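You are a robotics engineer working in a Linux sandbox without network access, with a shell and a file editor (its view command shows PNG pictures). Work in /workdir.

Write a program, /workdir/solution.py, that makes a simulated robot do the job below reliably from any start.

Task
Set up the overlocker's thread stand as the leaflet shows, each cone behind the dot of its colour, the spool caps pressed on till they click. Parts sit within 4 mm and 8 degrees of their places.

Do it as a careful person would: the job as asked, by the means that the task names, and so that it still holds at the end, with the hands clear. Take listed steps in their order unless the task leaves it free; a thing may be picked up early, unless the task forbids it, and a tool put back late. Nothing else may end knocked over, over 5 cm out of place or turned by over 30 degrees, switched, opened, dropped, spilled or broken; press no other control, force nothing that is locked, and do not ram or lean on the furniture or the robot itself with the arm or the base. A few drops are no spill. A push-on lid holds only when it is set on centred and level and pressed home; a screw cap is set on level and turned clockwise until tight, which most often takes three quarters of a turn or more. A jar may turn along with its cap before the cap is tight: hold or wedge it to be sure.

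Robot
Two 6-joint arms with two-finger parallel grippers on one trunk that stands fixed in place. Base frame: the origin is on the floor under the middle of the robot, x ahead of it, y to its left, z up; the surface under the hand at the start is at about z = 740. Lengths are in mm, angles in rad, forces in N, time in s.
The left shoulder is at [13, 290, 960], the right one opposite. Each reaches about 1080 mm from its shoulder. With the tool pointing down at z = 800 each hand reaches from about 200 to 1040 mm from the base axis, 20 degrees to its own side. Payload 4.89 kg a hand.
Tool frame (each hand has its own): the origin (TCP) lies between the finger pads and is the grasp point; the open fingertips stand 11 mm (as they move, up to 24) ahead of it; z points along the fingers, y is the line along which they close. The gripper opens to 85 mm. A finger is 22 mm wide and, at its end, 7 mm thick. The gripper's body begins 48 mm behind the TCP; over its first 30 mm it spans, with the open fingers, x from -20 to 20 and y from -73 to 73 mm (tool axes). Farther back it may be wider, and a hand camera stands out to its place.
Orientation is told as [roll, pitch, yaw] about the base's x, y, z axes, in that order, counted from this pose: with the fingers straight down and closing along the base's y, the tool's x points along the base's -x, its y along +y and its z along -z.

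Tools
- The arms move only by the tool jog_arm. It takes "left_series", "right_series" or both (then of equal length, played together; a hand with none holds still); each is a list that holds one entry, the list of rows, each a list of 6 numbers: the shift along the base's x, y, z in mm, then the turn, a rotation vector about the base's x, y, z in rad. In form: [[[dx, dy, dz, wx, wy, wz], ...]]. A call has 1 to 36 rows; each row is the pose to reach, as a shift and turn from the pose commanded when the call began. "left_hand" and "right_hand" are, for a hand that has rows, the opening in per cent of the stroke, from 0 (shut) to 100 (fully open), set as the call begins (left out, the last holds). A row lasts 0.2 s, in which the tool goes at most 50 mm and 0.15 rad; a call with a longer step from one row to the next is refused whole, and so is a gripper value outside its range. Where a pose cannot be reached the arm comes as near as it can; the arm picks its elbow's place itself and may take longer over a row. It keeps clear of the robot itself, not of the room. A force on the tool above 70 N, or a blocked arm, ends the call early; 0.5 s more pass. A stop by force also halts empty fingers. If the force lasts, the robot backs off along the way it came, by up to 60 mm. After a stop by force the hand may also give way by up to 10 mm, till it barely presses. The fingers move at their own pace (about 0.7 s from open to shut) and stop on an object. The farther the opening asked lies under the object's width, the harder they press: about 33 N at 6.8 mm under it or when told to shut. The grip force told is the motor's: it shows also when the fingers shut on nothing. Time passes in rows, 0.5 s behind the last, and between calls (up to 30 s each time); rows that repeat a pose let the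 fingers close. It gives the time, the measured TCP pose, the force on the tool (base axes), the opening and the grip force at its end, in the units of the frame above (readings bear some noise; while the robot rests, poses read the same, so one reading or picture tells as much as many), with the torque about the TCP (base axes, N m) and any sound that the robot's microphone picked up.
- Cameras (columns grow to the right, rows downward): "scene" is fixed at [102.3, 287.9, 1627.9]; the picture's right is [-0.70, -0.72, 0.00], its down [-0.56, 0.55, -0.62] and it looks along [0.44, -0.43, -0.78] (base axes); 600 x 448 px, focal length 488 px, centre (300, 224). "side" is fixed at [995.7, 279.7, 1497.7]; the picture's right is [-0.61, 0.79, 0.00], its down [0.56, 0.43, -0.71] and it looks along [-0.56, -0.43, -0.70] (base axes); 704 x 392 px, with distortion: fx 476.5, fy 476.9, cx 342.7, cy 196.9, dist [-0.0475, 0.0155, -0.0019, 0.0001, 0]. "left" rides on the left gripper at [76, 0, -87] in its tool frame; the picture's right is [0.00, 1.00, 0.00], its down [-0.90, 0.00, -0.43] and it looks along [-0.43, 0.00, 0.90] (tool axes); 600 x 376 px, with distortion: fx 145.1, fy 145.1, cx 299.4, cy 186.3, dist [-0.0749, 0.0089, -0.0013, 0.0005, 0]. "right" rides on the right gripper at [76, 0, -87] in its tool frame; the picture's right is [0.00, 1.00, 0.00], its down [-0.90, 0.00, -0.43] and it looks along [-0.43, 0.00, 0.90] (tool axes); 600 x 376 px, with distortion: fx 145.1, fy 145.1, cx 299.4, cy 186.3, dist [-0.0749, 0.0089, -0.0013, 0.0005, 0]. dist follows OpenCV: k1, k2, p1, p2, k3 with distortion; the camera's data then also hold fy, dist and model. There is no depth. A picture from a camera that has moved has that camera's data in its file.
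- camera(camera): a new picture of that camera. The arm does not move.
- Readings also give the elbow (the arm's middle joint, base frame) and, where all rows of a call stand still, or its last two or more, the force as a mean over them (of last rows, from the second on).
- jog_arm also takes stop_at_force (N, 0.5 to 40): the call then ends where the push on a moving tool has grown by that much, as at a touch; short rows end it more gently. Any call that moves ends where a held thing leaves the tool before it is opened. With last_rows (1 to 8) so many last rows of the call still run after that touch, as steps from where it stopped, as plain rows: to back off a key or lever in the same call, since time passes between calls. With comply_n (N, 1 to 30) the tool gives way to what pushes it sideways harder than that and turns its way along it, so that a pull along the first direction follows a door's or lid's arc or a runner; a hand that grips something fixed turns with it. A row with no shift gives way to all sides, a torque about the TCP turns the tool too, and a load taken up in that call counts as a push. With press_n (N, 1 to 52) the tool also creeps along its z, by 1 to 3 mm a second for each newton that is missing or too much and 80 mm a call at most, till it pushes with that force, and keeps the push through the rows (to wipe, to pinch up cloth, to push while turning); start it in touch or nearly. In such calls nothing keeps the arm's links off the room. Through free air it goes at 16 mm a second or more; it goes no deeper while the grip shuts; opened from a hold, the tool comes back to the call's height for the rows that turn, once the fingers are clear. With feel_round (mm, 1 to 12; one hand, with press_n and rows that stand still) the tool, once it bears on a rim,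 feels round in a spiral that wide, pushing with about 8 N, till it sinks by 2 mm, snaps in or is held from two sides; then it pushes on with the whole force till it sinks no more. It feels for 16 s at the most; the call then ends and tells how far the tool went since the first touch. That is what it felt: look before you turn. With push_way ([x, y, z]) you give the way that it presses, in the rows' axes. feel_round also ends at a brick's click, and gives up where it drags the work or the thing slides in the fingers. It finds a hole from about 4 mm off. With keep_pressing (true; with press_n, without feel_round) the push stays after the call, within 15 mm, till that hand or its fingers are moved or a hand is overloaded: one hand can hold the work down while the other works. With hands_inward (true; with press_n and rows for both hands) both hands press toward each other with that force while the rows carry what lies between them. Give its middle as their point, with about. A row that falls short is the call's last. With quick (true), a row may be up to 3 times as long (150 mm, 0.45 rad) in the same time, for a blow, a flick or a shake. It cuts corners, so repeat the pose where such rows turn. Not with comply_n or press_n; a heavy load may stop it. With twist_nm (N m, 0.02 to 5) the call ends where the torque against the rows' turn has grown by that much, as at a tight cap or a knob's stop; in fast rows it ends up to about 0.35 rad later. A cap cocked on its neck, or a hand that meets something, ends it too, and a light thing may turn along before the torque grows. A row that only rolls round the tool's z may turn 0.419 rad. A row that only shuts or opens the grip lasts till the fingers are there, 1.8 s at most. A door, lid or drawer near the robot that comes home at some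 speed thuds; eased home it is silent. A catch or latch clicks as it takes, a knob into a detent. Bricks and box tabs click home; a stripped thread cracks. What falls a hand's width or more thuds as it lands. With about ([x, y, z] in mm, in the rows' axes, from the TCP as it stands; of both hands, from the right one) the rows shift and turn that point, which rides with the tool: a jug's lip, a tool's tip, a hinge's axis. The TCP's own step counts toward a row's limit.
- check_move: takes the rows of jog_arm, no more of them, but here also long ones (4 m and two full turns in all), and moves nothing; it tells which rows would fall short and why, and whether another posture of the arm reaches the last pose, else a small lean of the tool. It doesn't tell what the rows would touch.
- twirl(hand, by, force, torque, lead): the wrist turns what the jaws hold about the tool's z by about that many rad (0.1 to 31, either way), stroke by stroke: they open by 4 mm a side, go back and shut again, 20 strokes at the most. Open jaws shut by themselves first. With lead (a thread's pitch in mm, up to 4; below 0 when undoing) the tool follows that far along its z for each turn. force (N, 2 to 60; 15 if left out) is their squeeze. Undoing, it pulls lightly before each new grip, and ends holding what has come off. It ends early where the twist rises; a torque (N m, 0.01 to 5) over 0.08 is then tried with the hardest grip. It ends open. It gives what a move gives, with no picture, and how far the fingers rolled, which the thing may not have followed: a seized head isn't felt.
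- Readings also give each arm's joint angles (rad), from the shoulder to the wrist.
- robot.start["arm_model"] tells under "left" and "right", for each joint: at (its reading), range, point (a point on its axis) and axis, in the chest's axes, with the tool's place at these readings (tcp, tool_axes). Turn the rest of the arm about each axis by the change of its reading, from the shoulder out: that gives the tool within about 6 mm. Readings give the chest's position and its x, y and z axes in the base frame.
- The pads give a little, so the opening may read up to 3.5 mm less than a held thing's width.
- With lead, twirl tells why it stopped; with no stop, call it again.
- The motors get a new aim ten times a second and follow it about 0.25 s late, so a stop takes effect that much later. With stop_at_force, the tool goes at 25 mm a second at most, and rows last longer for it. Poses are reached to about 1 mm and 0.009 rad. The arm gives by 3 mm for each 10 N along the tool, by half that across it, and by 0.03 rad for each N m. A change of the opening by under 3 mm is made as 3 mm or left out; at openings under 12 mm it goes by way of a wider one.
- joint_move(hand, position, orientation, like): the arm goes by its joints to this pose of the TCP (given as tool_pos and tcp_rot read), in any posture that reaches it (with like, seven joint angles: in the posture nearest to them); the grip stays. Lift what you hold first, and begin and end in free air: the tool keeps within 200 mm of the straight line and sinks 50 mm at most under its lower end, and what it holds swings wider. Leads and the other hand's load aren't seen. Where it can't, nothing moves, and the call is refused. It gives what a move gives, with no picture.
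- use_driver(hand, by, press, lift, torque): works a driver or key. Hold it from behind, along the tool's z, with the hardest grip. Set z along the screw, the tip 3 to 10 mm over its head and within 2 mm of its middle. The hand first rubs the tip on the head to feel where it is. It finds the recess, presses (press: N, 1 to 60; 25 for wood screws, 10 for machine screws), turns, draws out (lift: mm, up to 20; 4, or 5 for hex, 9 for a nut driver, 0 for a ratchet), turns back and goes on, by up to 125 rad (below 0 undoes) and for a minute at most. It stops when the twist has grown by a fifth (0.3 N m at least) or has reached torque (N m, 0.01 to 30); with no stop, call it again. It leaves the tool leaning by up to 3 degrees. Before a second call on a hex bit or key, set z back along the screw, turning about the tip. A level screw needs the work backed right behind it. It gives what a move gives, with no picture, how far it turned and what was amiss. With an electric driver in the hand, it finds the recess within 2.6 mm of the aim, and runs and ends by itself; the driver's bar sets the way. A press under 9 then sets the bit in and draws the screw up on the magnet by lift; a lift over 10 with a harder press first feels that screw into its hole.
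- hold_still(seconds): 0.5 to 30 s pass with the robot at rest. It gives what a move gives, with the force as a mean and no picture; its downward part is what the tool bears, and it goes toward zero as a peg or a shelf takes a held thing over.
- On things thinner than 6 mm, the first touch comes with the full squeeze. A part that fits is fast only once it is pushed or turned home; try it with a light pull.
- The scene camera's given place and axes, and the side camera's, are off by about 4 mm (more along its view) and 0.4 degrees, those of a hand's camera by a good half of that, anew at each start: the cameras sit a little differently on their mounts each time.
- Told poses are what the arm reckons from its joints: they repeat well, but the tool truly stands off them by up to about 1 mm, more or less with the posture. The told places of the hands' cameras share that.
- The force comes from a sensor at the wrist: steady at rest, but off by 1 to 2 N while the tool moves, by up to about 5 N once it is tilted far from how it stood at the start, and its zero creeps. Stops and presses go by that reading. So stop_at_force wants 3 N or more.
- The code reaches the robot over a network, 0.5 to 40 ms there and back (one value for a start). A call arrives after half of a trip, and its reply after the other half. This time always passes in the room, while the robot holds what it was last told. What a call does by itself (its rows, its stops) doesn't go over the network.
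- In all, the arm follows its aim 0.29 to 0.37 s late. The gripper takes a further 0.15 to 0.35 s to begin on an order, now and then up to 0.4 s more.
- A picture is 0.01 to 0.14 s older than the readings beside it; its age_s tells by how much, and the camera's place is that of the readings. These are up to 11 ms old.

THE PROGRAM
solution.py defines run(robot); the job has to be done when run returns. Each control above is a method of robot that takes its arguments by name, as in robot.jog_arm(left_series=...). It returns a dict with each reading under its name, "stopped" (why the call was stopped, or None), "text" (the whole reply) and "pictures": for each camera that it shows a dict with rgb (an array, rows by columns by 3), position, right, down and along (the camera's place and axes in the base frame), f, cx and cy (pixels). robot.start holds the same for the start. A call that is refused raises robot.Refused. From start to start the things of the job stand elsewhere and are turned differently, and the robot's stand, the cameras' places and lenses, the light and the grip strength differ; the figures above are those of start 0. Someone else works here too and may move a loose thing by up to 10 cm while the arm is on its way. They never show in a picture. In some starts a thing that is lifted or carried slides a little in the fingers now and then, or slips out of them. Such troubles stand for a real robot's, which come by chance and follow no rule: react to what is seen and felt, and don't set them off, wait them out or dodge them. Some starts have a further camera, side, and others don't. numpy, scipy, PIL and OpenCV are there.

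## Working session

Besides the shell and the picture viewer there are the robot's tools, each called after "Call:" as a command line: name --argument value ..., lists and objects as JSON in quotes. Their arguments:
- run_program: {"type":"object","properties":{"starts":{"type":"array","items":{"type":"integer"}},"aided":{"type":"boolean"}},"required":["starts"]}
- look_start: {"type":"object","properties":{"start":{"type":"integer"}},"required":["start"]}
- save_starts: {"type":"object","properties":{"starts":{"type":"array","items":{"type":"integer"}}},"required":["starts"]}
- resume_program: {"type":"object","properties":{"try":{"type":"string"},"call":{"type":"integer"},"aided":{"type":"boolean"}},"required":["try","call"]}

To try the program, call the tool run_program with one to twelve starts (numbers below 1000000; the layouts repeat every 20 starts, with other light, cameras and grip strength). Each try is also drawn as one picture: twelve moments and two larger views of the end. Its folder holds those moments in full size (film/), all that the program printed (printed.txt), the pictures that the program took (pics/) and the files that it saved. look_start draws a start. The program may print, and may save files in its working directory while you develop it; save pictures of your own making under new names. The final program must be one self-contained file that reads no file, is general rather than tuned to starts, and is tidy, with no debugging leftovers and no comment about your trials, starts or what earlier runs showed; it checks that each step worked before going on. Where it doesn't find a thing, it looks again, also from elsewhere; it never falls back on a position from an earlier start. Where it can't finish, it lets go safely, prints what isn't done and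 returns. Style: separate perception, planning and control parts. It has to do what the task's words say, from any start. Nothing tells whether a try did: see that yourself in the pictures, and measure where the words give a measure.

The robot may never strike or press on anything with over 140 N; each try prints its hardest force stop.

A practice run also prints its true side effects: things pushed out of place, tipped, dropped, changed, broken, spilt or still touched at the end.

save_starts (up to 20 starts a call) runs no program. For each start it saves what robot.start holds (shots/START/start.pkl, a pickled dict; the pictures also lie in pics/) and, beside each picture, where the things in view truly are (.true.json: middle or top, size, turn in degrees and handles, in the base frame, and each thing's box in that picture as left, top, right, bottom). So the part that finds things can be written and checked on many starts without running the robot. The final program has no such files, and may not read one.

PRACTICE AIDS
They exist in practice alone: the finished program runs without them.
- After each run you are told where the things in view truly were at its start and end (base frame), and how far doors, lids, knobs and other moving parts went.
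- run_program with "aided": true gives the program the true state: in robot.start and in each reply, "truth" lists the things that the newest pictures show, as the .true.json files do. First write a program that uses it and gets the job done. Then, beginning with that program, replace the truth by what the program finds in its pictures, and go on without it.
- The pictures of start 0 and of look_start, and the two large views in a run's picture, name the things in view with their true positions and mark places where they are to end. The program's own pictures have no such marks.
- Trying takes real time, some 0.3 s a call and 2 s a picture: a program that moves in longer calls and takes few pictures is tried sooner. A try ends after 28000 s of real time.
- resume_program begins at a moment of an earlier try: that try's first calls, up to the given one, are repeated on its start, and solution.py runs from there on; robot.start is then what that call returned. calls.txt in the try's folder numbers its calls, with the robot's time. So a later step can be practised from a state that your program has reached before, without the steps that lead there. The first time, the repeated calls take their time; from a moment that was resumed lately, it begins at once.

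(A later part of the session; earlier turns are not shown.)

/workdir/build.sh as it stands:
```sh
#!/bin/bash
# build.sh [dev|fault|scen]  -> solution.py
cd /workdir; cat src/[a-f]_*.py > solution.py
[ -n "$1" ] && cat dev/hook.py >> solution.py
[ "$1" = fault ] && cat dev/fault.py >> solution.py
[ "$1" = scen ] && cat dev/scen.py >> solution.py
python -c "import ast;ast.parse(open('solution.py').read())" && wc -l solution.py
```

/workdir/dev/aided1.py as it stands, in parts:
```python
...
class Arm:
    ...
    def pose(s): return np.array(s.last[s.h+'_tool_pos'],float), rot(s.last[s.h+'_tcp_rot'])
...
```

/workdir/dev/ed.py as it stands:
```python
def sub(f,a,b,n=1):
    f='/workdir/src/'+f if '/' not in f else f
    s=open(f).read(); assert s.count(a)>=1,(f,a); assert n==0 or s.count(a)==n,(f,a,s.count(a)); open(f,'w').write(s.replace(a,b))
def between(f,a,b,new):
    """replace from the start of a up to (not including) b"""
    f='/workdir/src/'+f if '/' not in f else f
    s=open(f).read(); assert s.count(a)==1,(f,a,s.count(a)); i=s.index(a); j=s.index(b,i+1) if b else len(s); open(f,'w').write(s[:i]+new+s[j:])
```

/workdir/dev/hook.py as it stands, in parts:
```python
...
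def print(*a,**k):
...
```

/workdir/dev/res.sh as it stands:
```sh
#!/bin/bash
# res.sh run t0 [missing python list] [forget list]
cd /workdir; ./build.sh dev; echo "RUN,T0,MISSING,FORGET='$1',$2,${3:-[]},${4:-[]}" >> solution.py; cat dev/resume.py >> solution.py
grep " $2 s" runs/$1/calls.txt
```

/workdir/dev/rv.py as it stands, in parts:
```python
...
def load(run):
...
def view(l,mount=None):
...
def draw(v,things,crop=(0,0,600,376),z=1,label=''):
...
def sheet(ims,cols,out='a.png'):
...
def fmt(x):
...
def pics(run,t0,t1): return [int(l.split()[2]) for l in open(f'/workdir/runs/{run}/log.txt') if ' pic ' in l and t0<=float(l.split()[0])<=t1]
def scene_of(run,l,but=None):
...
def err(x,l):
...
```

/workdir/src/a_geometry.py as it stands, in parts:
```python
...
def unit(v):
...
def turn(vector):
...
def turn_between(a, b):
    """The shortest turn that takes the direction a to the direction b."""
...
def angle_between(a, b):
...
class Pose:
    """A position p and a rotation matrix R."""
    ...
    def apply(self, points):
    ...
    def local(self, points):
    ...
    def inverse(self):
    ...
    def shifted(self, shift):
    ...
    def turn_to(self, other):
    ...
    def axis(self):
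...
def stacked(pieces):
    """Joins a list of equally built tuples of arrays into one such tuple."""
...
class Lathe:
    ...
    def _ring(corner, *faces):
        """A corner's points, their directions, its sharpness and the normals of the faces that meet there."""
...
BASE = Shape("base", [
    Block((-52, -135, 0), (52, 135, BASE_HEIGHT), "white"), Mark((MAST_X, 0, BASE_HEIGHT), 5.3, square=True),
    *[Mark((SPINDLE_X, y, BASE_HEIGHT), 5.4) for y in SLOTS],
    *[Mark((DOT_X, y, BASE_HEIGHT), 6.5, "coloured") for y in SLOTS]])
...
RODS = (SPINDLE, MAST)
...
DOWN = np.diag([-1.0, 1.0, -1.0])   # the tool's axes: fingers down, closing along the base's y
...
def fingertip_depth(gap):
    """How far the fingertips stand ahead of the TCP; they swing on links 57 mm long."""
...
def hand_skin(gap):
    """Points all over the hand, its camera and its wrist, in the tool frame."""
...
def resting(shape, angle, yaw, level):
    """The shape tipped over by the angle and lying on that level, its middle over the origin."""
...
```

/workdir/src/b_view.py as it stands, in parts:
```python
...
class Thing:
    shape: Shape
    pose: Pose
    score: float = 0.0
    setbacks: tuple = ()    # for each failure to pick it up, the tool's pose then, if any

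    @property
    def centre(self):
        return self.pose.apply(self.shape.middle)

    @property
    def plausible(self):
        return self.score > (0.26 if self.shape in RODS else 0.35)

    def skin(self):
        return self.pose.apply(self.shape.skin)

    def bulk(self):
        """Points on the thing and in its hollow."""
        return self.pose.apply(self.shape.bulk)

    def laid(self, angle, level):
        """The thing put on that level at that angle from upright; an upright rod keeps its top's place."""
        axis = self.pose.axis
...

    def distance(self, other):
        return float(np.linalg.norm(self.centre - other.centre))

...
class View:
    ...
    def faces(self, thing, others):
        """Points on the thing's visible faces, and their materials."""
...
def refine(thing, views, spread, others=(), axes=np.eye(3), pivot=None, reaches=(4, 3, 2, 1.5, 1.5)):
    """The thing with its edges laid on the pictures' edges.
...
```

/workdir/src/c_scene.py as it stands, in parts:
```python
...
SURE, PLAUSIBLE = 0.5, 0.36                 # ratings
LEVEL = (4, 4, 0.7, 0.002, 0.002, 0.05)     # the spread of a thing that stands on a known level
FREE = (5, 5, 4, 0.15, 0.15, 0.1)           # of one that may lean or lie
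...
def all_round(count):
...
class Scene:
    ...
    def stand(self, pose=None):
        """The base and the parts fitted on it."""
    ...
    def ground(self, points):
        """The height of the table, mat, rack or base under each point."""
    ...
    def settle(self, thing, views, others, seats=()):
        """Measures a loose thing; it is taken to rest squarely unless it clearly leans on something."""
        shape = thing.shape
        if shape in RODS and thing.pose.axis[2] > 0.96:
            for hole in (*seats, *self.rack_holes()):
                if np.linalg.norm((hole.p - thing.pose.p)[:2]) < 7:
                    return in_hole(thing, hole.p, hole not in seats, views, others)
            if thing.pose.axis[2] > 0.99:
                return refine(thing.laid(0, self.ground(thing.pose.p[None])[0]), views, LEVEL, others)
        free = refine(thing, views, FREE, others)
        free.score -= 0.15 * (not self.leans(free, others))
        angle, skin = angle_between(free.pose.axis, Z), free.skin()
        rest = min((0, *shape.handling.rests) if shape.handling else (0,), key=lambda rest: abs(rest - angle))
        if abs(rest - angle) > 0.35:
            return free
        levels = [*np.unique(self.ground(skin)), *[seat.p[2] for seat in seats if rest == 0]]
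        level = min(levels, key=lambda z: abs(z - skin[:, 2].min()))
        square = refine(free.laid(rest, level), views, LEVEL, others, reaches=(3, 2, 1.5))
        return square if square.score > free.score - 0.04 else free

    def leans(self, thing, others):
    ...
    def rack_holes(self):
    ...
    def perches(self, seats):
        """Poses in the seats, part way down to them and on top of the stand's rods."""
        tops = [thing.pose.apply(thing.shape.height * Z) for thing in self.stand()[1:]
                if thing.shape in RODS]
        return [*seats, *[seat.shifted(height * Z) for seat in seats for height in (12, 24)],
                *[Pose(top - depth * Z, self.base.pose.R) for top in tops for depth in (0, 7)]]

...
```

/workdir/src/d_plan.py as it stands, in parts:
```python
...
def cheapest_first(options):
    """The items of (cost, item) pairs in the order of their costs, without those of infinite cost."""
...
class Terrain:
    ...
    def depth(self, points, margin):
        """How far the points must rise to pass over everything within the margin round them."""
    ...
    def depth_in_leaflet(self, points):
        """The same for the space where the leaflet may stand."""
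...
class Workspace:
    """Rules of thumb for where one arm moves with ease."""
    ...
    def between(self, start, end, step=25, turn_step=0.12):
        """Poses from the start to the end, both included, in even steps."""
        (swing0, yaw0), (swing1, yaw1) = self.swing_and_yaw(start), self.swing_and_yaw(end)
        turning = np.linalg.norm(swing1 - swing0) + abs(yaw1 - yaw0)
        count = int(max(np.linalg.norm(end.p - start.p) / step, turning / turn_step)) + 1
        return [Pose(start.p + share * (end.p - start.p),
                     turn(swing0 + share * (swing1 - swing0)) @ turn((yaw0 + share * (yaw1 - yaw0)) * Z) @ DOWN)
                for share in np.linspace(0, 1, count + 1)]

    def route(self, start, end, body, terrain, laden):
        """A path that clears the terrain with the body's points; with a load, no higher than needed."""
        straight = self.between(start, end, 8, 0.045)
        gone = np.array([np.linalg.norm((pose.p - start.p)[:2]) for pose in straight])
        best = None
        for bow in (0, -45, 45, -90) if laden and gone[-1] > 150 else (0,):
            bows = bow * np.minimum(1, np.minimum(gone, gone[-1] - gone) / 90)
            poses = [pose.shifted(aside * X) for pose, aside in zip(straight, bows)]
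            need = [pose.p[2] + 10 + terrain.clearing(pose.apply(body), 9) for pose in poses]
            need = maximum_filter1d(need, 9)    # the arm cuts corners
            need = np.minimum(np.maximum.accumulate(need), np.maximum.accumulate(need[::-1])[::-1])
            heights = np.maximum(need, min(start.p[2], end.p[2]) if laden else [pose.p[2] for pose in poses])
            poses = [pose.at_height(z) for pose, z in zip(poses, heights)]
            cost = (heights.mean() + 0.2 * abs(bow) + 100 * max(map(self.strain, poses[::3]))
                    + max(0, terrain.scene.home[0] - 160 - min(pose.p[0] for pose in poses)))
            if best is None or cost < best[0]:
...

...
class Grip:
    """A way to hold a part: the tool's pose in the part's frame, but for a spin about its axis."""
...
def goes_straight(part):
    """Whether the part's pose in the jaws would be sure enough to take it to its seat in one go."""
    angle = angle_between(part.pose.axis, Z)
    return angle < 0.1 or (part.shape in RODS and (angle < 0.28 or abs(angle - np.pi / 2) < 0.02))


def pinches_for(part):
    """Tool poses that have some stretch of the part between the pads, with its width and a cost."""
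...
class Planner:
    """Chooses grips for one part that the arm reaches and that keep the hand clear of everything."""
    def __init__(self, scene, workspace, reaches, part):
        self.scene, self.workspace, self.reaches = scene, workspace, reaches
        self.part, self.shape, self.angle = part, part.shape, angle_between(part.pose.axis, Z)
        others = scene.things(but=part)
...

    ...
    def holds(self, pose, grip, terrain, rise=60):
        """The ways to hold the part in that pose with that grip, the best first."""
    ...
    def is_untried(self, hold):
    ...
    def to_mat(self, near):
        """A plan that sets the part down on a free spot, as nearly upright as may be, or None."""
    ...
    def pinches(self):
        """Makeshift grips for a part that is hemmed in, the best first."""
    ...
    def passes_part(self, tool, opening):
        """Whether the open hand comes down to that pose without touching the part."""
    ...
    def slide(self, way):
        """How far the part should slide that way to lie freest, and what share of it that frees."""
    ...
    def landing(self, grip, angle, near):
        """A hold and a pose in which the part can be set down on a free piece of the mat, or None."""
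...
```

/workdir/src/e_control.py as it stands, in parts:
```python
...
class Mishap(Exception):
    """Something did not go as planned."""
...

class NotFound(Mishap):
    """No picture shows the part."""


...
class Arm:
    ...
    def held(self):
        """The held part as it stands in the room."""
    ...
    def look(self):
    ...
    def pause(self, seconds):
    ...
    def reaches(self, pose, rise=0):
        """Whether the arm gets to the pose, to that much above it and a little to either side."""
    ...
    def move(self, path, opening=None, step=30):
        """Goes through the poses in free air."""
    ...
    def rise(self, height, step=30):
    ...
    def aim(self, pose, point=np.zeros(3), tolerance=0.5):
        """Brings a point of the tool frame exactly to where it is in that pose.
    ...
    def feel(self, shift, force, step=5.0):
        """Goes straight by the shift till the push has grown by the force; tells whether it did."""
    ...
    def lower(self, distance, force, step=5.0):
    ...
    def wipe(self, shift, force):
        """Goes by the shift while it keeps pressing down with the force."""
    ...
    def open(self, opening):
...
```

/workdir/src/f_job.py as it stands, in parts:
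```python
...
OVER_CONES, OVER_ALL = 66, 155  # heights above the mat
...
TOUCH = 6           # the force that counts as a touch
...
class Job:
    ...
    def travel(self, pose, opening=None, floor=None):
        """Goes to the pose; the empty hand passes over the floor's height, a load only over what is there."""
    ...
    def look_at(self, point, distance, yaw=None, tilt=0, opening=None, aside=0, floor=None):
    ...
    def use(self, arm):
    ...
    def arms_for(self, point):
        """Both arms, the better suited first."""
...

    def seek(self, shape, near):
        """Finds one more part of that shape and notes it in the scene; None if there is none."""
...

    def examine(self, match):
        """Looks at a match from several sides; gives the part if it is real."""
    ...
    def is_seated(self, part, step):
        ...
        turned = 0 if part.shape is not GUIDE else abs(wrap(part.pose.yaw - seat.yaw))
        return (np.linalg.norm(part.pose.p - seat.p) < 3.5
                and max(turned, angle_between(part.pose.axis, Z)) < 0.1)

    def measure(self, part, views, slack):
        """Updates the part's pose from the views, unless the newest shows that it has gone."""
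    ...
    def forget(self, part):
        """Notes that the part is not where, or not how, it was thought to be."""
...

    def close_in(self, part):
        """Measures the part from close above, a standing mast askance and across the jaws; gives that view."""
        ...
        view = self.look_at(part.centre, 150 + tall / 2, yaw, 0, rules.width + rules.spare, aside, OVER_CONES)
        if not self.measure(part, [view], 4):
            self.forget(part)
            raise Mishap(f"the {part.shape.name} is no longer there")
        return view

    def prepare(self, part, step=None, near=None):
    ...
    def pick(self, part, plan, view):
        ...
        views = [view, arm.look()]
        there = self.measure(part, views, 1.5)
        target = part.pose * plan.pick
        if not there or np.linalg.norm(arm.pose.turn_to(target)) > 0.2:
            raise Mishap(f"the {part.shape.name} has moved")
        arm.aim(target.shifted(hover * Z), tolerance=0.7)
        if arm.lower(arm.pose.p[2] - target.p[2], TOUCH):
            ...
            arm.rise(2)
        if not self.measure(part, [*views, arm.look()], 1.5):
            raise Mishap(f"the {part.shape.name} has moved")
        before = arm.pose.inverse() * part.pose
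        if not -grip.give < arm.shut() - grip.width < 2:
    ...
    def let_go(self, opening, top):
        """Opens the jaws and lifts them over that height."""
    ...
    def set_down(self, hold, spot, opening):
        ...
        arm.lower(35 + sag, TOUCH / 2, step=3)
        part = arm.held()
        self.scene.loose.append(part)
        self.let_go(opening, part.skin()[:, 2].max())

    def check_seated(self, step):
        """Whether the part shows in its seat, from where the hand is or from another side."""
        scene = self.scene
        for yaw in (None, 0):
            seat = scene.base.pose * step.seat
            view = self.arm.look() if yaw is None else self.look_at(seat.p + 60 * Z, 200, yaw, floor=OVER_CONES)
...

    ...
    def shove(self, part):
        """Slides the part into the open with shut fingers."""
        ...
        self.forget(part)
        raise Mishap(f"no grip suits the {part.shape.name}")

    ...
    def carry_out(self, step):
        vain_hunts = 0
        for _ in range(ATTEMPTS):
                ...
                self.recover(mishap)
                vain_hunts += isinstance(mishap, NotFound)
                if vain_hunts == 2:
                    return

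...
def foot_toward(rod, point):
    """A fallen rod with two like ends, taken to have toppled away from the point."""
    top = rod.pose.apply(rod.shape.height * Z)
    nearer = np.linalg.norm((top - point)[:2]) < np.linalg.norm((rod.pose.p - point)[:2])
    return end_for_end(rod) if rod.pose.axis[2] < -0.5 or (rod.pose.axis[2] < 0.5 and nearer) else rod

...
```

```bash
cd /workdir && cat > /tmp/e.py <<'E'
exec(open('/workdir/dev/ed.py').read())
between('d_plan.py','@dataclass\nclass Shove:','@dataclass\nclass Plan:','')
between('d_plan.py','    def shove(self):','    def landing(','''    def shove(self):
        """Where the shut fingers start to push the part into the open, and by what shift; or None."""
        skin, fist, options = self.part.skin(), Grip(Pose(), 0, 0), []
        for heading in self.scene.base.pose.yaw + all_round(16):
            way, across = turn(heading * Z)[:, :2].T
            length, gain = self.slide(way)
            if gain < 0.05:
                continue
            rear = skin[skin @ way < (skin @ way).min() + 3].mean(0)
            for aside, side, tilt in itertools.product((0, -10, 10), (-1, 1), (0, -0.4, 0.4)):
                rotation = turn((heading + side * np.pi / 2) * Z) @ turn(tilt * Y) @ DOWN
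                tips = rear - 18 * way + aside * across
                tips[2] = skin[:, 2].min() + 2.5 + 11 * abs(np.sin(tilt))
                tool = Pose(tips - fingertip_depth(0) * rotation[:, 2], rotation)
                cost = max(self.cost(tool.shifted(gone * way), fist, self.around, 60)
                           for gone in range(0, length + 11, 10))
                if cost < np.inf and self.passes_part(tool, 0):
                    cost += length / 50 + abs(aside) / 10 - 8 * gain
                    options.append((cost, (tool, (length + 9) * way)))
        return next(((tool, shift) for tool, shift in cheapest_first(options)[:12]
                     if self.reaches(tool, 60) and self.reaches(tool.shifted(shift), 60)), None)

''')
between('e_control.py','    def wipe(','    def open(','')
between('f_job.py','    def shove(self, part):','        self.forget(part)\n        raise Mishap(f"no grip','''    def shove(self, part):
        """Pushes the part into the open with shut fingers."""
        for arm in self.arms_for(part.centre):
            self.use(arm)
            plan = Planner(self.scene, arm.workspace, arm.reaches, part).shove()
            if plan:
                start, shift = plan
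                hover = np.ptp(part.skin()[:, 2]) + 25
                self.travel(start.shifted(hover * Z), 0, floor=0)
                arm.aim(start.shifted(hover * Z), tolerance=0.7)
                self.forget(part)
                if arm.lower(hover, TOUCH):
                    arm.rise(2)
                arm.feel(shift, TOUCH)
                arm.move([arm.pose.shifted(-5 * unit(shift))])
                arm.rise(hover)
                self.missing[part.shape] = arm.pose.p
                return
''')
between('d_plan.py','def pinches_for(part):','@dataclass\nclass Plan:','''def pinches_for(part):
    """Tool poses that have some stretch of the part between the pads, with its width and a cost."""
    shape, skin = part.shape, part.skin()
    sizes = shape.high - shape.low
    length, lengthwise = sizes.max(), part.pose.R[:, sizes.argmax() if sizes.max() > 60 else 2]
    stations = np.linspace(-1, 1, 9) * (length / 2 - 10) if length > 80 else (0, -5, 5, -10, 10)
    tilts = (0, -0.4, 0.4, -0.75, 0.75, -1.05, 1.05)
    for station, yaw, tilt in itertools.product(stations, all_round(24), tilts):
        rotation = turn(yaw * Z) @ turn(tilt * Y) @ DOWN
        frame = Pose(part.centre + station * (lengthwise if length > 80 else rotation[:, 0]), rotation)
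        skew = np.arcsin(min(1, abs(lengthwise @ frame.R[:, 1])))
        skew = skew if length > 80 else min(skew, np.pi / 2 - skew)
        between = frame.local(skin)
        between = between[np.abs(between[:, 0]) < 12]
        if len(between) == 0 or (length > 60 and skew > 0.2):
            continue
        (_, left, near), (_, right, far) = between.min(0), between.max(0)
        width = round(right - left)
        cost = 2 * abs(tilt) + 4 * abs(station) / length + width / 25 + 3 * skew
        for short in (0, 5, 10) if width < 73 else ():
            tips = (near + far) / 2 + min(8, (far - near) / 2) - short
            yield frame * Pose((0, (left + right) / 2, tips - fingertip_depth(width))), width, cost + short


''')
between('d_plan.py','    def pinches(self):','    def passes_part(','''    def pinches(self):
        """Makeshift grips for a part that is hemmed in, the best first."""
        part, options = self.part, []
        for tool, width, cost in pinches_for(part):
            for spare in (14, 7, 4):
                opening = width + spare
                hand = np.r_[hand_skin(width), hand_skin(opening)]
                lift = max(0, 1 + self.around.depth(tool.apply(hand), 2))
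                raised = tool.shifted(lift * Z)
                if lift < 8 and self.pads_cover(raised, width) and self.passes_part(raised, opening):
                    grip = Grip(part.pose.inverse() * raised, width, opening, give=0.6 * width)
                    options.append((cost + lift / 3 + self.cost(raised, grip, self.around, 60), grip))
                    break
        return [grip for grip in cheapest_first(options) if self.is_untried(grip.pose)]

    def pads_cover(self, tool, width):
        """Whether the pads reach as far as where the part is that wide."""
        x, y, z = tool.local(self.part.skin()).T
        covered = (np.abs(x) < 11) & (z < fingertip_depth(width) - 1)
        return covered.any() and np.ptp(y[covered]) > 0.94 * width

''')
E
python /tmp/e.py; cat > /tmp/t.py <<'E'
exec(open('/workdir/dev/rv.py').read())
for run,t,c in (('025_start400',981.5,(512,-78,785)),('025_start410',923.4,(464,-44,786))):
    L=load(run); i=pics(run,t-1,t+.1)[-1]; sc=scene_of(run,L[i])
    part=min(sc.loose,key=lambda t:np.linalg.norm(t.centre-c)); print(fmt(part),sc.base.pose.local(part.centre))
    for side in (1,-1):
        P=Planner(sc,Workspace((60,420*side,960),side),lambda *a:True,part)
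        t0=time.time(); p=P.to_mat(part.centre); t1=time.time(); G=P.pinches()
        print(side,p and (p.grip.width,p.grip.opening,(part.pose*p.pick).axis),t1-t0,len(G))
        for g in G[:3]: T=part.pose*g.pose; print('   ',g.width,g.opening,np.round(T.axis*100),T.apply(fingertip_depth(g.width)*Z)-part.centre)
E
python /tmp/t.py
```

```text
spool cap@[512.8 -78.  784.4] ax[   0    0 -100] s0.00 [-31.9  61.9  34.6]
1 (32, 46, array([ 0.4, -0. , -0.9])) 2.650991201400757 5
    32 46 [ 39.  -0. -92.] [-10.2   0.   -1.6]
    32 46 [ 39.   0. -92.] [-10.2   0.   -1.6]
    32 46 [ 68.  -0. -73.] [-8.6  0.  -2.5]
-1 (32, 46, array([ 0.4,  0. , -0.9])) 2.3932580947875977 5
    32 46 [ 39.   0. -92.] [-10.2   0.   -1.6]
    32 46 [ 39.  -0. -92.] [-10.2   0.   -1.6]
    32 46 [ 68.   0. -73.] [-8.6  0.  -2.5]
spool cap@[464.2 -44.4 786.2] ax[ 55 -70 -44] s0.00 [ 19.4 -54.6  36.8]
1 (29, 43, array([-0.4, -0. , -0.9])) 2.4794232845306396 36
    29 43 [-39.  -0. -92.] [ 6.3  0.1 -8.4]
    29 43 [-39.  -0. -92.] [ 8.3  0.1 -6.1]
    30 34 [-38.  10. -92.] [ 8.3 -1.1 -6.1]
-1 (29, 43, array([-0.4, -0. , -0.9])) 2.48103404045105 36
    29 43 [-39.  -0. -92.] [ 6.3  0.1 -8.4]
    29 43 [-39.  -0. -92.] [ 8.3  0.1 -6.1]
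    30 34 [-38.  10. -92.] [ 8.3 -1.1 -6.1]
```

```bash
cd /workdir && cat > /tmp/e.py <<'E'
exec(open('/workdir/dev/ed.py').read())
sub('f_job.py','''        there = self.measure(part, views, 1.5)
        target = part.pose * plan.pick
        if not there or np.linalg.norm(arm.pose.turn_to(target)) > 0.2:
            raise Mishap(f"the {part.shape.name} has moved")
''','''        self.confirm(part, views, 1.5)
        target = part.pose * plan.pick
        if np.linalg.norm(arm.pose.turn_to(target)) > 0.2:
            self.forget(part)
            raise Mishap(f"the {part.shape.name} lies otherwise than it seemed")
''')
sub('f_job.py','''        if not self.measure(part, [*views, arm.look()], 1.5):
            raise Mishap(f"the {part.shape.name} has moved")
''','''        self.confirm(part, [*views, arm.look()], 1.5)
''')
sub('f_job.py','''        if not self.measure(part, [view], 4):
            self.forget(part)
            raise Mishap(f"the {part.shape.name} is no longer there")
        return view
''','''        self.confirm(part, [view], 4)
        return view
''')
sub('f_job.py','''    def close_in(self, part):''','''    def confirm(self, part, views, slack):
        if not self.measure(part, views, slack):
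            self.forget(part)
            raise Mishap(f"the {part.shape.name} is no longer there")

    def close_in(self, part):''')
sub('f_job.py','''        part = arm.held()
        self.scene.loose.append(part)
        self.let_go(opening, part.skin()[:, 2].max())
''','''        part = arm.held()
        self.let_go(opening, part.skin()[:, 2].max())
        settled = part if part.shape in RODS else self.examine(part)    # it may have tipped over
        if settled:
            self.scene.loose.append(settled)
        else:
            self.missing[part.shape] = part.centre
''')
E
python /tmp/e.py; grep -n "PRINT" runs/025_start409/log.txt | cut -c1-150 | head -20; grep "find_strays\|examine" runs/025_start409/log.txt | grep holder | cut -c1-420 | head
```

```text
251:305.3 PRINT FAULT cone holder row 19 of 30 [467.0, -90.5, 891.7]
254:311.9 PRINT cone holder at -32 mm along the base: the cone holder slipped out of the fingers
336:430.5 PRINT cone holder at -96 mm along the base: no grip suits the cone holder
374:491.0 PRINT cone holder at -96 mm along the base: no grip suits the cone holder
412:551.4 PRINT cone holder at -96 mm along the base: no grip suits the cone holder
450:611.3 PRINT cone holder at -96 mm along the base: no grip suits the cone holder
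488:671.7 PRINT cone holder at -96 mm along the base: no grip suits the cone holder
526:731.1 PRINT cone holder at -96 mm along the base: no grip suits the cone holder
564:790.9 PRINT cone holder at -96 mm along the base: no grip suits the cone holder
602:850.9 PRINT cone holder at -96 mm along the base: no grip suits the cone holder
640:911.9 PRINT cone holder at -96 mm along the base: no grip suits the cone holder
678:972.3 PRINT cone holder at -96 mm along the base: no grip suits the cone holder
716:1032.6 PRINT cone holder at -96 mm along the base: no grip suits the cone holder
754:1093.3 PRINT cone holder at -96 mm along the base: no grip suits the cone holder
792:1154.0 PRINT cone holder at -96 mm along the base: no grip suits the cone holder
830:1215.1 PRINT cone holder at -96 mm along the base: no grip suits the cone holder
881:1285.7 PRINT green cone at +32 mm along the base: the green cone is no longer there
1025:1458.7 PRINT FAULT spool cap row 16 of 22 [471.0, -19.7, 896.4]
1028:1464.6 PRINT spool cap at -32 mm along the base: the spool cap slipped out of the fingers
1092:1555.3 PRINT cone holder at -96 mm along the base: no grip suits the cone holder
325.0 find_strays  -> [cone holder@[462.9 -77.6 785.6] ax[  0   0 100] s0.67 (err [ 0.9 -0.6 -0.4] tilt 0), cone holder@[460.  -73.5 751.9] ax[  2  -4 100] s0.55 (err [ -2.    3.5 -34.1] tilt 0)] cpu3.6
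340.7 examine  -> cone holder@[463.2 -77.7 763.4] ax[   0    0 -100] s0.70 (err [  1.2  -0.7 -22.6] tilt 0) cpu2.2
444.8 find_strays  -> [cone holder@[463.  -77.7 785.8] ax[  0   0 100] s0.69 (err [ 1.  -0.7 -0.2] tilt 0), cone holder@[471.2 -78.1 751.3] ax[  1  -4 100] s0.36 (err [  9.2  -1.1 -34.7] tilt 0)] cpu3.7
460.5 examine  -> cone holder@[463.2 -77.5 763.3] ax[   0    0 -100] s0.69 (err [  1.2  -0.5 -22.7] tilt 0) cpu2.1
505.4 find_strays  -> [cone holder@[462.9 -77.7 785.7] ax[  0   0 100] s0.70 (err [ 0.9 -0.7 -0.3] tilt 0)] cpu3.6
521.0 examine  -> cone holder@[463.3 -77.5 763.2] ax[   0    0 -100] s0.71 (err [  1.3  -0.5 -22.8] tilt 0) cpu2.1
565.6 find_strays  -> [cone holder@[462.8 -77.7 785.5] ax[  0   0 100] s0.70 (err [ 0.8 -0.7 -0.5] tilt 0), cone holder@[460.5 -71.9 752.4] ax[  3  -5 100] s0.52 (err [ -1.5   5.1 -33.6] tilt 0)] cpu3.3
581.0 examine  -> cone holder@[463.4 -77.5 763.4] ax[   0    0 -100] s0.71 (err [  1.4  -0.5 -22.6] tilt 0) cpu1.9
625.8 find_strays  -> [cone holder@[462.9 -77.7 785.5] ax[  0   0 100] s0.70 (err [ 0.9 -0.7 -0.5] tilt 0), cone holder@[470.7 -78.7 753.9] ax[  0   5 100] s0.38 (err [  8.7  -1.7 -32.1] tilt 0)] cpu3.5
641.3 examine  -> cone holder@[463.2 -77.5 763.4] ax[   0    0 -100] s0.70 (err [  1.2  -0.5 -22.6] tilt 0) cpu2.0
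```

```bash
cd /workdir && cat > /tmp/e.py <<'E'
exec(open('/workdir/dev/ed.py').read())
sub('c_scene.py','''        free = refine(thing, views, FREE, others)
        free.score -=''','''        free = self.out_of_base(refine(thing, views, FREE, others))
        free.score -=''')
sub('c_scene.py','''        square = refine(free.laid(rest, level), views, LEVEL, others, reaches=(3, 2, 1.5))
        return square if square.score > free.score - 0.04 else free
''','''        square = self.out_of_base(refine(free.laid(rest, level), views, LEVEL, others, reaches=(3, 2, 1.5)))
        return square if square.score > free.score - 0.04 else free

    def out_of_base(self, thing):
        """The match shifted out of the base's flank or, if it lies deep within the base, rated down."""
        points = self.base.pose.local(thing.skin())
        sunk = points[np.all(np.abs(points) < BASE.high - 5 * Z, axis=1)]
        if len(sunk) == 0:
            return thing
        ways = np.array([X, -X, Y, -Y])
        depths = np.abs(ways) @ BASE.high - (sunk @ ways.T).min(0)
        if depths.min() > 6:
            return Thing(thing.shape, thing.pose, thing.score - 0.3)
        shift = depths.min() * self.base.pose.R @ ways[depths.argmin()]
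        return Thing(thing.shape, thing.pose.shifted(shift), thing.score)
''')
E
python /tmp/e.py; cat > /tmp/t.py <<'E'
exec(open('/workdir/dev/rv.py').read())
run='025_start409'; L=load(run); I=pics(run,325.1,340.8); sc=scene_of(run,L[I[-1]]); m=sc.loose[-1]; print(I,fmt(m))
p=sc.examine(m,[view(L[i]) for i in I],[]); print(fmt(p),err(p,L[I[0]:I[-1]+1]))
E
python /tmp/t.py; grep -n "PRINT" runs/021_start221/log.txt | cut -c1-150 | head -5;  grep -n " shove" runs/021_start221/log.txt | cut -c1-150 | head -3; grep " examine" runs/021_start221/log.txt | cut -c1-150 | head -4
```

```text
[52, 53, 54] cone holder@[462.9 -77.6 785.6] ax[  0   0 100] s0.00
cone holder@[463.2 -77.7 786.2] ax[  0   0 100] s0.68  err[ 1.2 -0.7  0.2] t0
140:212.6 PRINT SCEN done
219:321.8 PRINT spindle at +96 mm along the base: no grip suits the spindle
256:384.5 PRINT spindle at +96 mm along the base: no grip suits the spindle
293:449.0 PRINT spindle at +96 mm along the base: no grip suits the spindle
330:513.7 PRINT spindle at +96 mm along the base: no grip suits the spindle
214:314.1 shove  -> None cpu0.4
216:321.8 shove  -> None cpu0.5
251:376.4 shove  -> None cpu0.6
243.4 examine  -> spindle@[497.4 -69.3 754.2] ax[   0 -100    0] s0.44 (err [-4.6  0.7  0.2] tilt 90) cpu0.4
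359.0 examine  -> spindle@[497.5 -69.9 754.3] ax[   0 -100    0] s0.42 (err [-4.5  0.1  0.3] tilt 90) cpu0.4
423.6 examine  -> spindle@[497.9 -70.  754. ] ax[  4 100   0] s0.34 (err [-4.1 -0.   0. ] tilt 90) cpu0.5
488.3 examine  -> spindle@[497.7 -69.6 754.2] ax[   0 -100    0] s0.45 (err [-4.3  0.4  0.2] tilt 90) cpu0.4
```

```bash
cd /workdir && cat > /tmp/t.py <<'E'
exec(open('/workdir/dev/rv.py').read())
run='021_start221'; L=load(run); I=pics(run,225,243.5)[-3:]; sc=scene_of(run,L[I[-1]]); m=sc.loose[-1]; print(I,fmt(m),sc.base.pose.local(m.centre))
p=sc.examine(m,[view(L[i]) for i in I],[]); print(fmt(p),err(p,L[I[0]:I[-1]+1]),sc.base.pose.local(p.centre))
sc.loose[-1]=p
for side in (1,-1):
    P=Planner(sc,Workspace((60,420*side,960),side),lambda *a:True,p); a=P.to_mat(p.centre); s=P.shove(); print(a and a.grip.width, s and (s[0].p,s[1]))
sheet([draw(view(L[i]),[p,sc.base],(150,60,450,300),2,i) for i in I],3)
E
python /tmp/t.py; cat dev/scen.py | head -60
```

```text
[32, 33, 34] spindle@[498.7 -70.8 754.4] ax[  -3 -100    0] s0.00 [54.6 19.9  4.6]
spindle@[502.  -70.2 754.2] ax[  -2 -100    0] s0.42  err[-0.  -0.2  0.2] t90 [57.9 20.4  4.5]
None (array([512.8,  -4.5, 775.5]), array([   0.3, -159. ,    0. ]))
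None (array([512.8,  -4.5, 775.5]), array([   0.3, -159. ,    0. ]))


# ---- scenario: lay rods against the base's back wall first ----
_co=Job.carry_out; _DONE=set()
def _wall(job,step):
    part=job.locate(step.shape); job.use(job.left); view=job.close_in(part); arm=job.arm
    part.pose=facing_down(part,job.scene.base.pose); B=job.scene.base.pose
    P=Planner(job.scene,arm.workspace,arm.reaches,part)
    for grip in turning_grips(step.shape,np.pi/2,0):
        for yaw in (np.pi/2,-np.pi/2):
            pose=B*resting(step.shape,np.pi/2,yaw,0).shifted([92,20,0])
            pick=P.pick(grip); hold=pick and P.reachable(pose,P.holds(pose.shifted(2.5*Z),grip,P.elsewhere))
            if hold:
                job.pick(part,Plan(grip,pick,hold,pose),view); job.set_down(hold,pose,grip.opening)
                tool=Pose(B.apply([122,20,26]),B.R@DOWN)
                job.travel(tool.shifted(40*Z),0,floor=0); arm.lower(40,6); arm.feel(-50*B.R[:,0],4,step=2); arm.move([arm.pose.shifted(5*B.R[:,0])]); arm.rise(100)
                job.forget(job.scene.loose[-1]); print('SCEN done'); return
    print('SCEN no plan')
def carry_out(s,step):
    key=step.shape.name
    if step.shape in RODS and key not in _DONE and len(s.scene.fitted)>=2:
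        _DONE.add(key)
        try: _wall(s,step)
        except Mishap as e: print('SCEN',e); s.recover(e)
    return _co(s,step)
Job.carry_out=carry_out
```

```bash
cd /workdir && dev/res.sh 025_start400 981.5; echo "ATTEMPTS=8" >> solution.py
```

```text
2271 solution.py
618 981.5 s jog_arm
619 981.5 s camera
```

Call:
resume_program --try "025_start400" --call 619 --aided true

```text
start 400: the program ran to its end; ended at 1200 s after 129 calls; force stops 0; side effects: none; picture: runs/028_start400/film.png
truly, at the start (base frame, mm): thread stand base middle [545.0, -140.0, 761.0], turned -90.0 degrees; spindle middle [595.0, 225.0, 797.0], turned -90.0 degrees; cone holder middle [338.0, -417.0, 762.0], turned -74.0 degrees; overlocker cone middle [395.0, 70.0, 782.0], turned -90.0 degrees; spindle middle [595.0, 180.0, 797.0], turned -90.0 degrees; cone holder middle [450.0, -508.0, 762.0], turned 163.0 degrees; overlocker cone middle [485.0, 150.0, 782.0], turned -90.0 degrees; spindle middle [595.0, 135.0, 797.0], turned -90.0 degrees; cone holder middle [636.0, -490.0, 762.0], turned -180.0 degrees; overlocker cone middle [495.0, 60.0, 782.0], turned -90.0 degrees; spindle middle [595.0, 90.0, 797.0], turned -90.0 degrees; cone holder middle [442.0, -374.0, 762.0], turned -170.0 degrees; overlocker cone middle [395.0, 160.0, 782.0], turned -90.0 degrees; square mast middle [595.0, 45.0, 824.0], turned -90.0 degrees; thread guide middle [401.0, -140.0, 759.0], turned -90.0 degrees; spool cap middle [550.0, -340.0, 760.0], turned -90.0 degrees
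truly, at the end (base frame, mm): thread stand base middle [545.0, -140.0, 761.0], turned -90.0 degrees; overlocker cone middle [537.0, -43.0, 810.0], turned -89.0 degrees; overlocker cone middle [537.0, -108.0, 810.0], turned -89.0 degrees; overlocker cone middle [537.0, -171.0, 810.0], turned -90.0 degrees; overlocker cone middle [537.0, -237.0, 810.0], turned 179.0 degrees; square mast middle [581.0, -140.0, 830.0], turned -90.0 degrees; thread guide middle [561.0, -140.0, 899.0], turned -90.0 degrees; spool cap middle [537.0, -172.0, 848.0], turned -72.0 degrees; spool cap middle [537.0, -44.0, 848.0], turned -60.0 degrees; spool cap middle [537.0, -107.0, 848.0], turned 20.0 degrees; spool cap middle [537.0, -236.0, 848.0], turned -157.0 degrees; spindle block middle [595.0, 135.0, 757.0], turned -90.0 degrees
done 18/18 clock 1200 cpu 15 calls 129 pics 32 taps {}
```

```bash
cd /workdir && grep "locate\|PRINT\|to_mat\|examine\|CRASH" runs/028_start400/log.txt | cut -c1-200 
```

```text
0.0 locate [spool cap] -> spool cap@[512.8 -78.  784.4] ax[   0    0 -100] s0.00 cpu0.0
984.3 to_mat  -> Plan lean 0.00 above False w 32 give 19.2 spot P[463.7  69.5 771.7] z[   0    0 -100] y[   0 -100    0] cpu2.3
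1025.4 examine  -> spool cap@[463.6  70.7 760.8] ax[   0    0 -100] s0.78 (err [-0.4 -0.3  0.8] tilt 180) cpu1.4
1025.4 locate [spool cap] -> spool cap@[463.6  70.7 760.8] ax[   0    0 -100] s0.78 (err [-0.4 -0.3  0.8] tilt 180) cpu0.0
1029.9 to_mat  -> Plan lean -2.55 above False w 32 give 3.5 spot P[473.6  69.5 768.2] z[-90   0 -44] y[   0 -100    0] cpu0.4
1066.3 examine  -> spool cap@[463.6  66.8 762.6] ax[-89  10 -44] s0.54 (err [ 0.6 -0.2  0.6] tilt 115) cpu1.5
1066.3 locate [spool cap] -> spool cap@[463.6  66.8 762.6] ax[-89  10 -44] s0.54 (err [ 0.6 -0.2  0.6] tilt 115) cpu0.0
1070.8 to_mat  -> Plan lean -1.18 above False w 32 give 3.5 spot P[467.5  69.5 752.5] z[-34   0  94] y[   0 -100    0] cpu0.4
1110.3 examine  -> spool cap@[468.7  69.4 760.1] ax[  0   0 100] s0.77 (err [-0.3 -0.6  0.1] tilt 0) cpu1.5
1110.3 locate [spool cap] -> spool cap@[468.7  69.4 760.1] ax[  0   0 100] s0.77 (err [-0.3 -0.6  0.1] tilt 0) cpu0.0
1136.5 locate [mast] -> mast@[594.3  43.2 825. ] ax[  0   0 100] s0.00 (err [-0.7 -1.8  1. ] tilt 0) cpu0.0
1168.5 locate [thread guide] -> thread guide@[ 419.  -139.8  760.2] ax[  0   0 100] s0.00 (err [-1.   0.2  1.2] tilt 0) cpu0.0
1199.8 PRINT done 18/18 clock 1200 cpu 15 calls 129 pics 32 taps {}
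```

```bash
cd /workdir
awk 'length>110{print FILENAME":"FNR": "$0}' src/*.py; awk 'length>100' src/*.py | wc -l; python -m pyflakes --version; python -m flake8 --version; python -m pylint --version
```

```text
src/a_geometry.py:130:         self.rings = stacked([self._ring(row, self.faces[i - 1], self.faces[i]) for i, row in enumerate(profile)])
src/b_view.py:48:             pose = resting(self.shape, angle, np.arctan2(axis[1], axis[0]), level).shifted(self.centre * [1, 1, 0])
src/c_scene.py:67:     return Thing(rod.shape, Pose(rod.pose.apply(rod.shape.height * Z), rod.pose.R @ turn(np.pi * X)), rod.score)
src/c_scene.py:91:     return leaning if leaning.score > max(upright.score + 0.1, PLAUSIBLE) and leaning.pose.axis[2] < 0.99 else upright
src/c_scene.py:163:         """Whether the thing lies across an edge or against another thing, without being sunk in the ground."""
src/c_scene.py:245:             found += [self.settle(Thing(shape, hole), views, others, seats) for hole in (*seats, *self.rack_holes())]
src/d_plan.py:92:                      turn(swing0 + share * (swing1 - swing0)) @ turn((yaw0 + share * (yaw1 - yaw0)) * Z) @ DOWN)
src/d_plan.py:248:         return 2 * tilt + 6 * roll + crowding + 2 * strain + swerve + max(0, terrain.depth_in_leaflet(skin)) / 15
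src/d_plan.py:278:                 holds.sort(key=lambda hold: np.linalg.norm((seat * hold).turn_to(self.part.pose * pick)) > 0.8)
src/d_plan.py:366:         spots = self.scene.mat.pose.apply([(x, y, 0) for x in range(-110, 111, 20) for y in range(-350, 351, 20)])
src/e_control.py:93:         return all(int(row) < first for row in re.findall(r"\d+", text.split("(")[0])) and "no clear" not in text
src/f_job.py:98:         if self.arm and (np.linalg.norm((point - self.arm.pose.p)[:2]) < 120 or (abs(aside) < 60 and point[0] > 380)):
src/f_job.py:202:         parts = [thing for thing in scene.loose if thing.shape is shape] or [self.seek(shape, scene.base.pose.p)]
src/f_job.py:205:         return min(parts, key=lambda part: (len(part.setbacks), part.pose.axis[2] > 0.8, -part.distance(scene.base)))
src/f_job.py:265:         """Measures the part from close above, a standing mast askance and across the jaws; gives that view."""
src/f_job.py:411:             view = self.arm.look() if yaw is None else self.look_at(seat.p + 60 * Z, 200, yaw, floor=OVER_CONES)
src/f_job.py:420:         """Frees a part that cannot be gripped: a twin goes first, a neighbour is taken away, or it is pushed."""
117
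python3.13: No module named pyflakes
python3.13: No module named flake8
python3.13: No module named pylint
```

```bash
cd /workdir && cat > /tmp/e.py <<'E'
exec(open('/workdir/dev/ed.py').read())
sub('a_geometry.py','''        self.rings = stacked([self._ring(row, self.faces[i - 1], self.faces[i]) for i, row in enumerate(profile)])
''','''        self.rings = stacked([self._ring(row, self.faces[i - 1], self.faces[i])
                              for i, row in enumerate(profile)])
''')
sub('b_view.py','''    @property
    def plausible(self):''','''    @property
    def top(self):
        return self.pose.apply(self.shape.height * Z)

    @property
    def tilt(self):
        return angle_between(self.pose.axis, Z)

    @property
    def plausible(self):''')
between('b_view.py','''            pose = resting(self.shape, angle, np.arctan2''','''    def distance(self''','''            pose = resting(self.shape, angle, np.arctan2(axis[1], axis[0]), level)
            return Thing(self.shape, pose.shifted(self.centre * [1, 1, 0]))
        x, y, _ = self.top if self.shape in RODS else self.centre
        return Thing(self.shape, Pose([x, y, level], turn_between(axis, Z) @ self.pose.R))

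''')
sub('c_scene.py','Pose(rod.pose.apply(rod.shape.height * Z), rod.pose.R','Pose(rod.top, rod.pose.R')
sub('c_scene.py','''    return leaning if leaning.score > max(upright.score + 0.1, PLAUSIBLE) and leaning.pose.axis[2] < 0.99 else upright
''','''    clearly = leaning.score > max(upright.score + 0.1, PLAUSIBLE) and leaning.pose.axis[2] < 0.99
    return leaning if clearly else upright
''')
sub('c_scene.py','"""Whether the thing lies across an edge or against another thing, without being sunk in the ground."""','"""Whether the thing lies across an edge or against another thing, and is not sunk in the ground."""')
sub('c_scene.py','''            found += [self.settle(Thing(shape, hole), views, others, seats) for hole in (*seats, *self.rack_holes())]
''','''            found += [self.settle(Thing(shape, hole), views, others, seats)
                      for hole in (*seats, *self.rack_holes())]
''')
sub('c_scene.py','''        tops = [thing.pose.apply(thing.shape.height * Z) for thing in self.stand()[1:]
                if thing.shape in RODS]
''','''        tops = [thing.top for thing in self.stand() if thing.shape in RODS]
''')
sub('c_scene.py','angle, skin = angle_between(free.pose.axis, Z), free.skin()','angle, skin = free.tilt, free.skin()')
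between('d_plan.py','''        return [Pose(start.p + share * (end.p - start.p),''','''    def route(''','''
        def pose_at(share):
            swing, yaw = swing0 + share * (swing1 - swing0), yaw0 + share * (yaw1 - yaw0)
            return Pose(start.p + share * (end.p - start.p), turn(swing) @ turn(yaw * Z) @ DOWN)

        return [pose_at(share) for share in np.linspace(0, 1, count + 1)]

''')
sub('d_plan.py','''        return 2 * tilt + 6 * roll + crowding + 2 * strain + swerve + max(0, terrain.depth_in_leaflet(skin)) / 15
''','''        near_leaflet = max(0, terrain.depth_in_leaflet(skin)) / 15
        return 2 * tilt + 6 * roll + crowding + 2 * strain + swerve + near_leaflet
''')
sub('d_plan.py','''                holds.sort(key=lambda hold: np.linalg.norm((seat * hold).turn_to(self.part.pose * pick)) > 0.8)
''','''                picking = self.part.pose * pick
                holds.sort(key=lambda hold: np.linalg.norm((seat * hold).turn_to(picking)) > 0.8)
''')
sub('d_plan.py','''        spots = self.scene.mat.pose.apply([(x, y, 0) for x in range(-110, 111, 20) for y in range(-350, 351, 20)])
''','''        grid = itertools.product(range(-110, 111, 20), range(-350, 351, 20), [0])
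        spots = self.scene.mat.pose.apply(list(grid))
''')
sub('d_plan.py','''    angle = angle_between(part.pose.axis, Z)
    return angle < 0.1 or (part.shape in RODS and (angle < 0.28 or abs(angle - np.pi / 2) < 0.02))''','''    return part.tilt < 0.1 or (part.shape in RODS and (part.tilt < 0.28 or abs(part.tilt - np.pi / 2) < 0.02))''')
sub('d_plan.py','part, part.shape, angle_between(part.pose.axis, Z)','part, part.shape, part.tilt')
sub('e_control.py','''        return all(int(row) < first for row in re.findall(r"\\d+", text.split("(")[0])) and "no clear" not in text
''','''        short_rows = re.findall(r"\\d+", text.split("(")[0])
        return all(int(row) < first for row in short_rows) and "no clear" not in text
''')
sub('e_control.py','''class NotFound(Mishap):
    """No picture shows the part."""
''','''class DeadEnd(Mishap):
    """No picture shows the part, or there is no way to take hold of it."""
''')
sub('f_job.py','''        if self.arm and (np.linalg.norm((point - self.arm.pose.p)[:2]) < 120 or (abs(aside) < 60 and point[0] > 380)):
''','''        in_reach_of_both = abs(aside) < 60 and point[0] > 380
        if self.arm and (in_reach_of_both or np.linalg.norm((point - self.arm.pose.p)[:2]) < 120):
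''')
between('f_job.py','''        parts = [thing for thing in scene.loose if thing.shape is shape] or''','''    def seek(''','''        parts = [thing for thing in scene.loose if thing.shape is shape]
        part = min(parts, default=None,     # a fallen one goes first, else the farthest
                   key=lambda part: (len(part.setbacks), part.pose.axis[2] > 0.8, -part.distance(scene.base)))
        part = part or self.seek(shape, scene.base.pose.p)
        if part is None:
            raise DeadEnd(f"no {shape.name} was found")
        return part

''')
sub('f_job.py','"""Measures the part from close above, a standing mast askance and across the jaws; gives that view."""','"""Measures the part from close above, a standing mast from a little aside; gives that view."""')
sub('f_job.py','''            view = self.arm.look() if yaw is None else self.look_at(seat.p + 60 * Z, 200, yaw, floor=OVER_CONES)
''','''            view = self.look_at(seat.p + 60 * Z, 200, 0, floor=OVER_CONES) if second_look else self.arm.look()
''')
sub('f_job.py','''        for yaw in (None, 0):
            seat''','''        for second_look in (False, True):
            seat''')
sub('f_job.py','"""Frees a part that cannot be gripped: a twin goes first, a neighbour is taken away, or it is pushed."""','"""Frees a part that no grip suits: a twin goes first, a neighbour is taken away, or it is pushed."""')
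sub('f_job.py','raise Mishap(f"no grip suits','raise DeadEnd(f"no grip suits')
sub('f_job.py','vain_hunts = 0','dead_ends = 0')
sub('f_job.py','''                vain_hunts += isinstance(mishap, NotFound)
                if vain_hunts == 2:''','''                dead_ends += isinstance(mishap, DeadEnd)
                if dead_ends == 3:''')
sub('f_job.py','''        return (np.linalg.norm(part.pose.p - seat.p) < 3.5
                and max(turned, angle_between(part.pose.axis, Z)) < 0.1)''','''        return np.linalg.norm(part.pose.p - seat.p) < 3.5 and max(turned, part.tilt) < 0.1''')
sub('f_job.py','''    top = rod.pose.apply(rod.shape.height * Z)
    nearer = np.linalg.norm((top - point)[:2])''','''    nearer = np.linalg.norm((rod.top - point)[:2])''')
E
python /tmp/e.py; awk 'length>110{print FILENAME":"FNR": "$0}' src/*.py; ./build.sh; cat > dev/unused.py <<'E'
import ast,re,collections
s=open('/workdir/solution.py').read(); t=ast.parse(s)
words=collections.Counter(re.findall(r'[A-Za-z_]\w*',re.sub(r'""".*?"""|#[^\n]*','',s,flags=re.S)))
for n in ast.walk(t):
    names=[]
    if isinstance(n,(ast.FunctionDef,ast.ClassDef)): names=[n.name]
    elif isinstance(n,(ast.Import,ast.ImportFrom)): names=[a.asname or a.name for a in n.names]
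    elif isinstance(n,ast.Name) and isinstance(n.ctx,ast.Store): names=[n.id]
    elif isinstance(n,ast.Attribute) and isinstance(n.ctx,ast.Store): names=[n.attr]
    for x in names:
        if words[x]<2 and not x.startswith('__'): print('unused',x,n.lineno)
    if isinstance(n,ast.FunctionDef):
        loads={m.id for m in ast.walk(n) if isinstance(m,ast.Name) and isinstance(m.ctx,ast.Load)}
        st={m.id for m in ast.walk(n) if isinstance(m,ast.Name) and isinstance(m.ctx,ast.Store)}|{a.arg for a in n.args.args}
        for x in st-loads-{'_','self'}: print('unused local',x,n.name)
E
python dev/unused.py
```

```text
2213 solution.py
unused local eye edges
unused local eye edges
unused local eye edges
unused pause 1563
```

```bash
cd /workdir && cat > /tmp/e.py <<'E'
exec(open('/workdir/dev/ed.py').read())
between('e_control.py','    def pause(','    def reaches(','')
E
python /tmp/e.py; grep -n "pause" src/*.py dev/hook.py dev/fault.py; ./build.sh fault
```

```text
2308 solution.py
```

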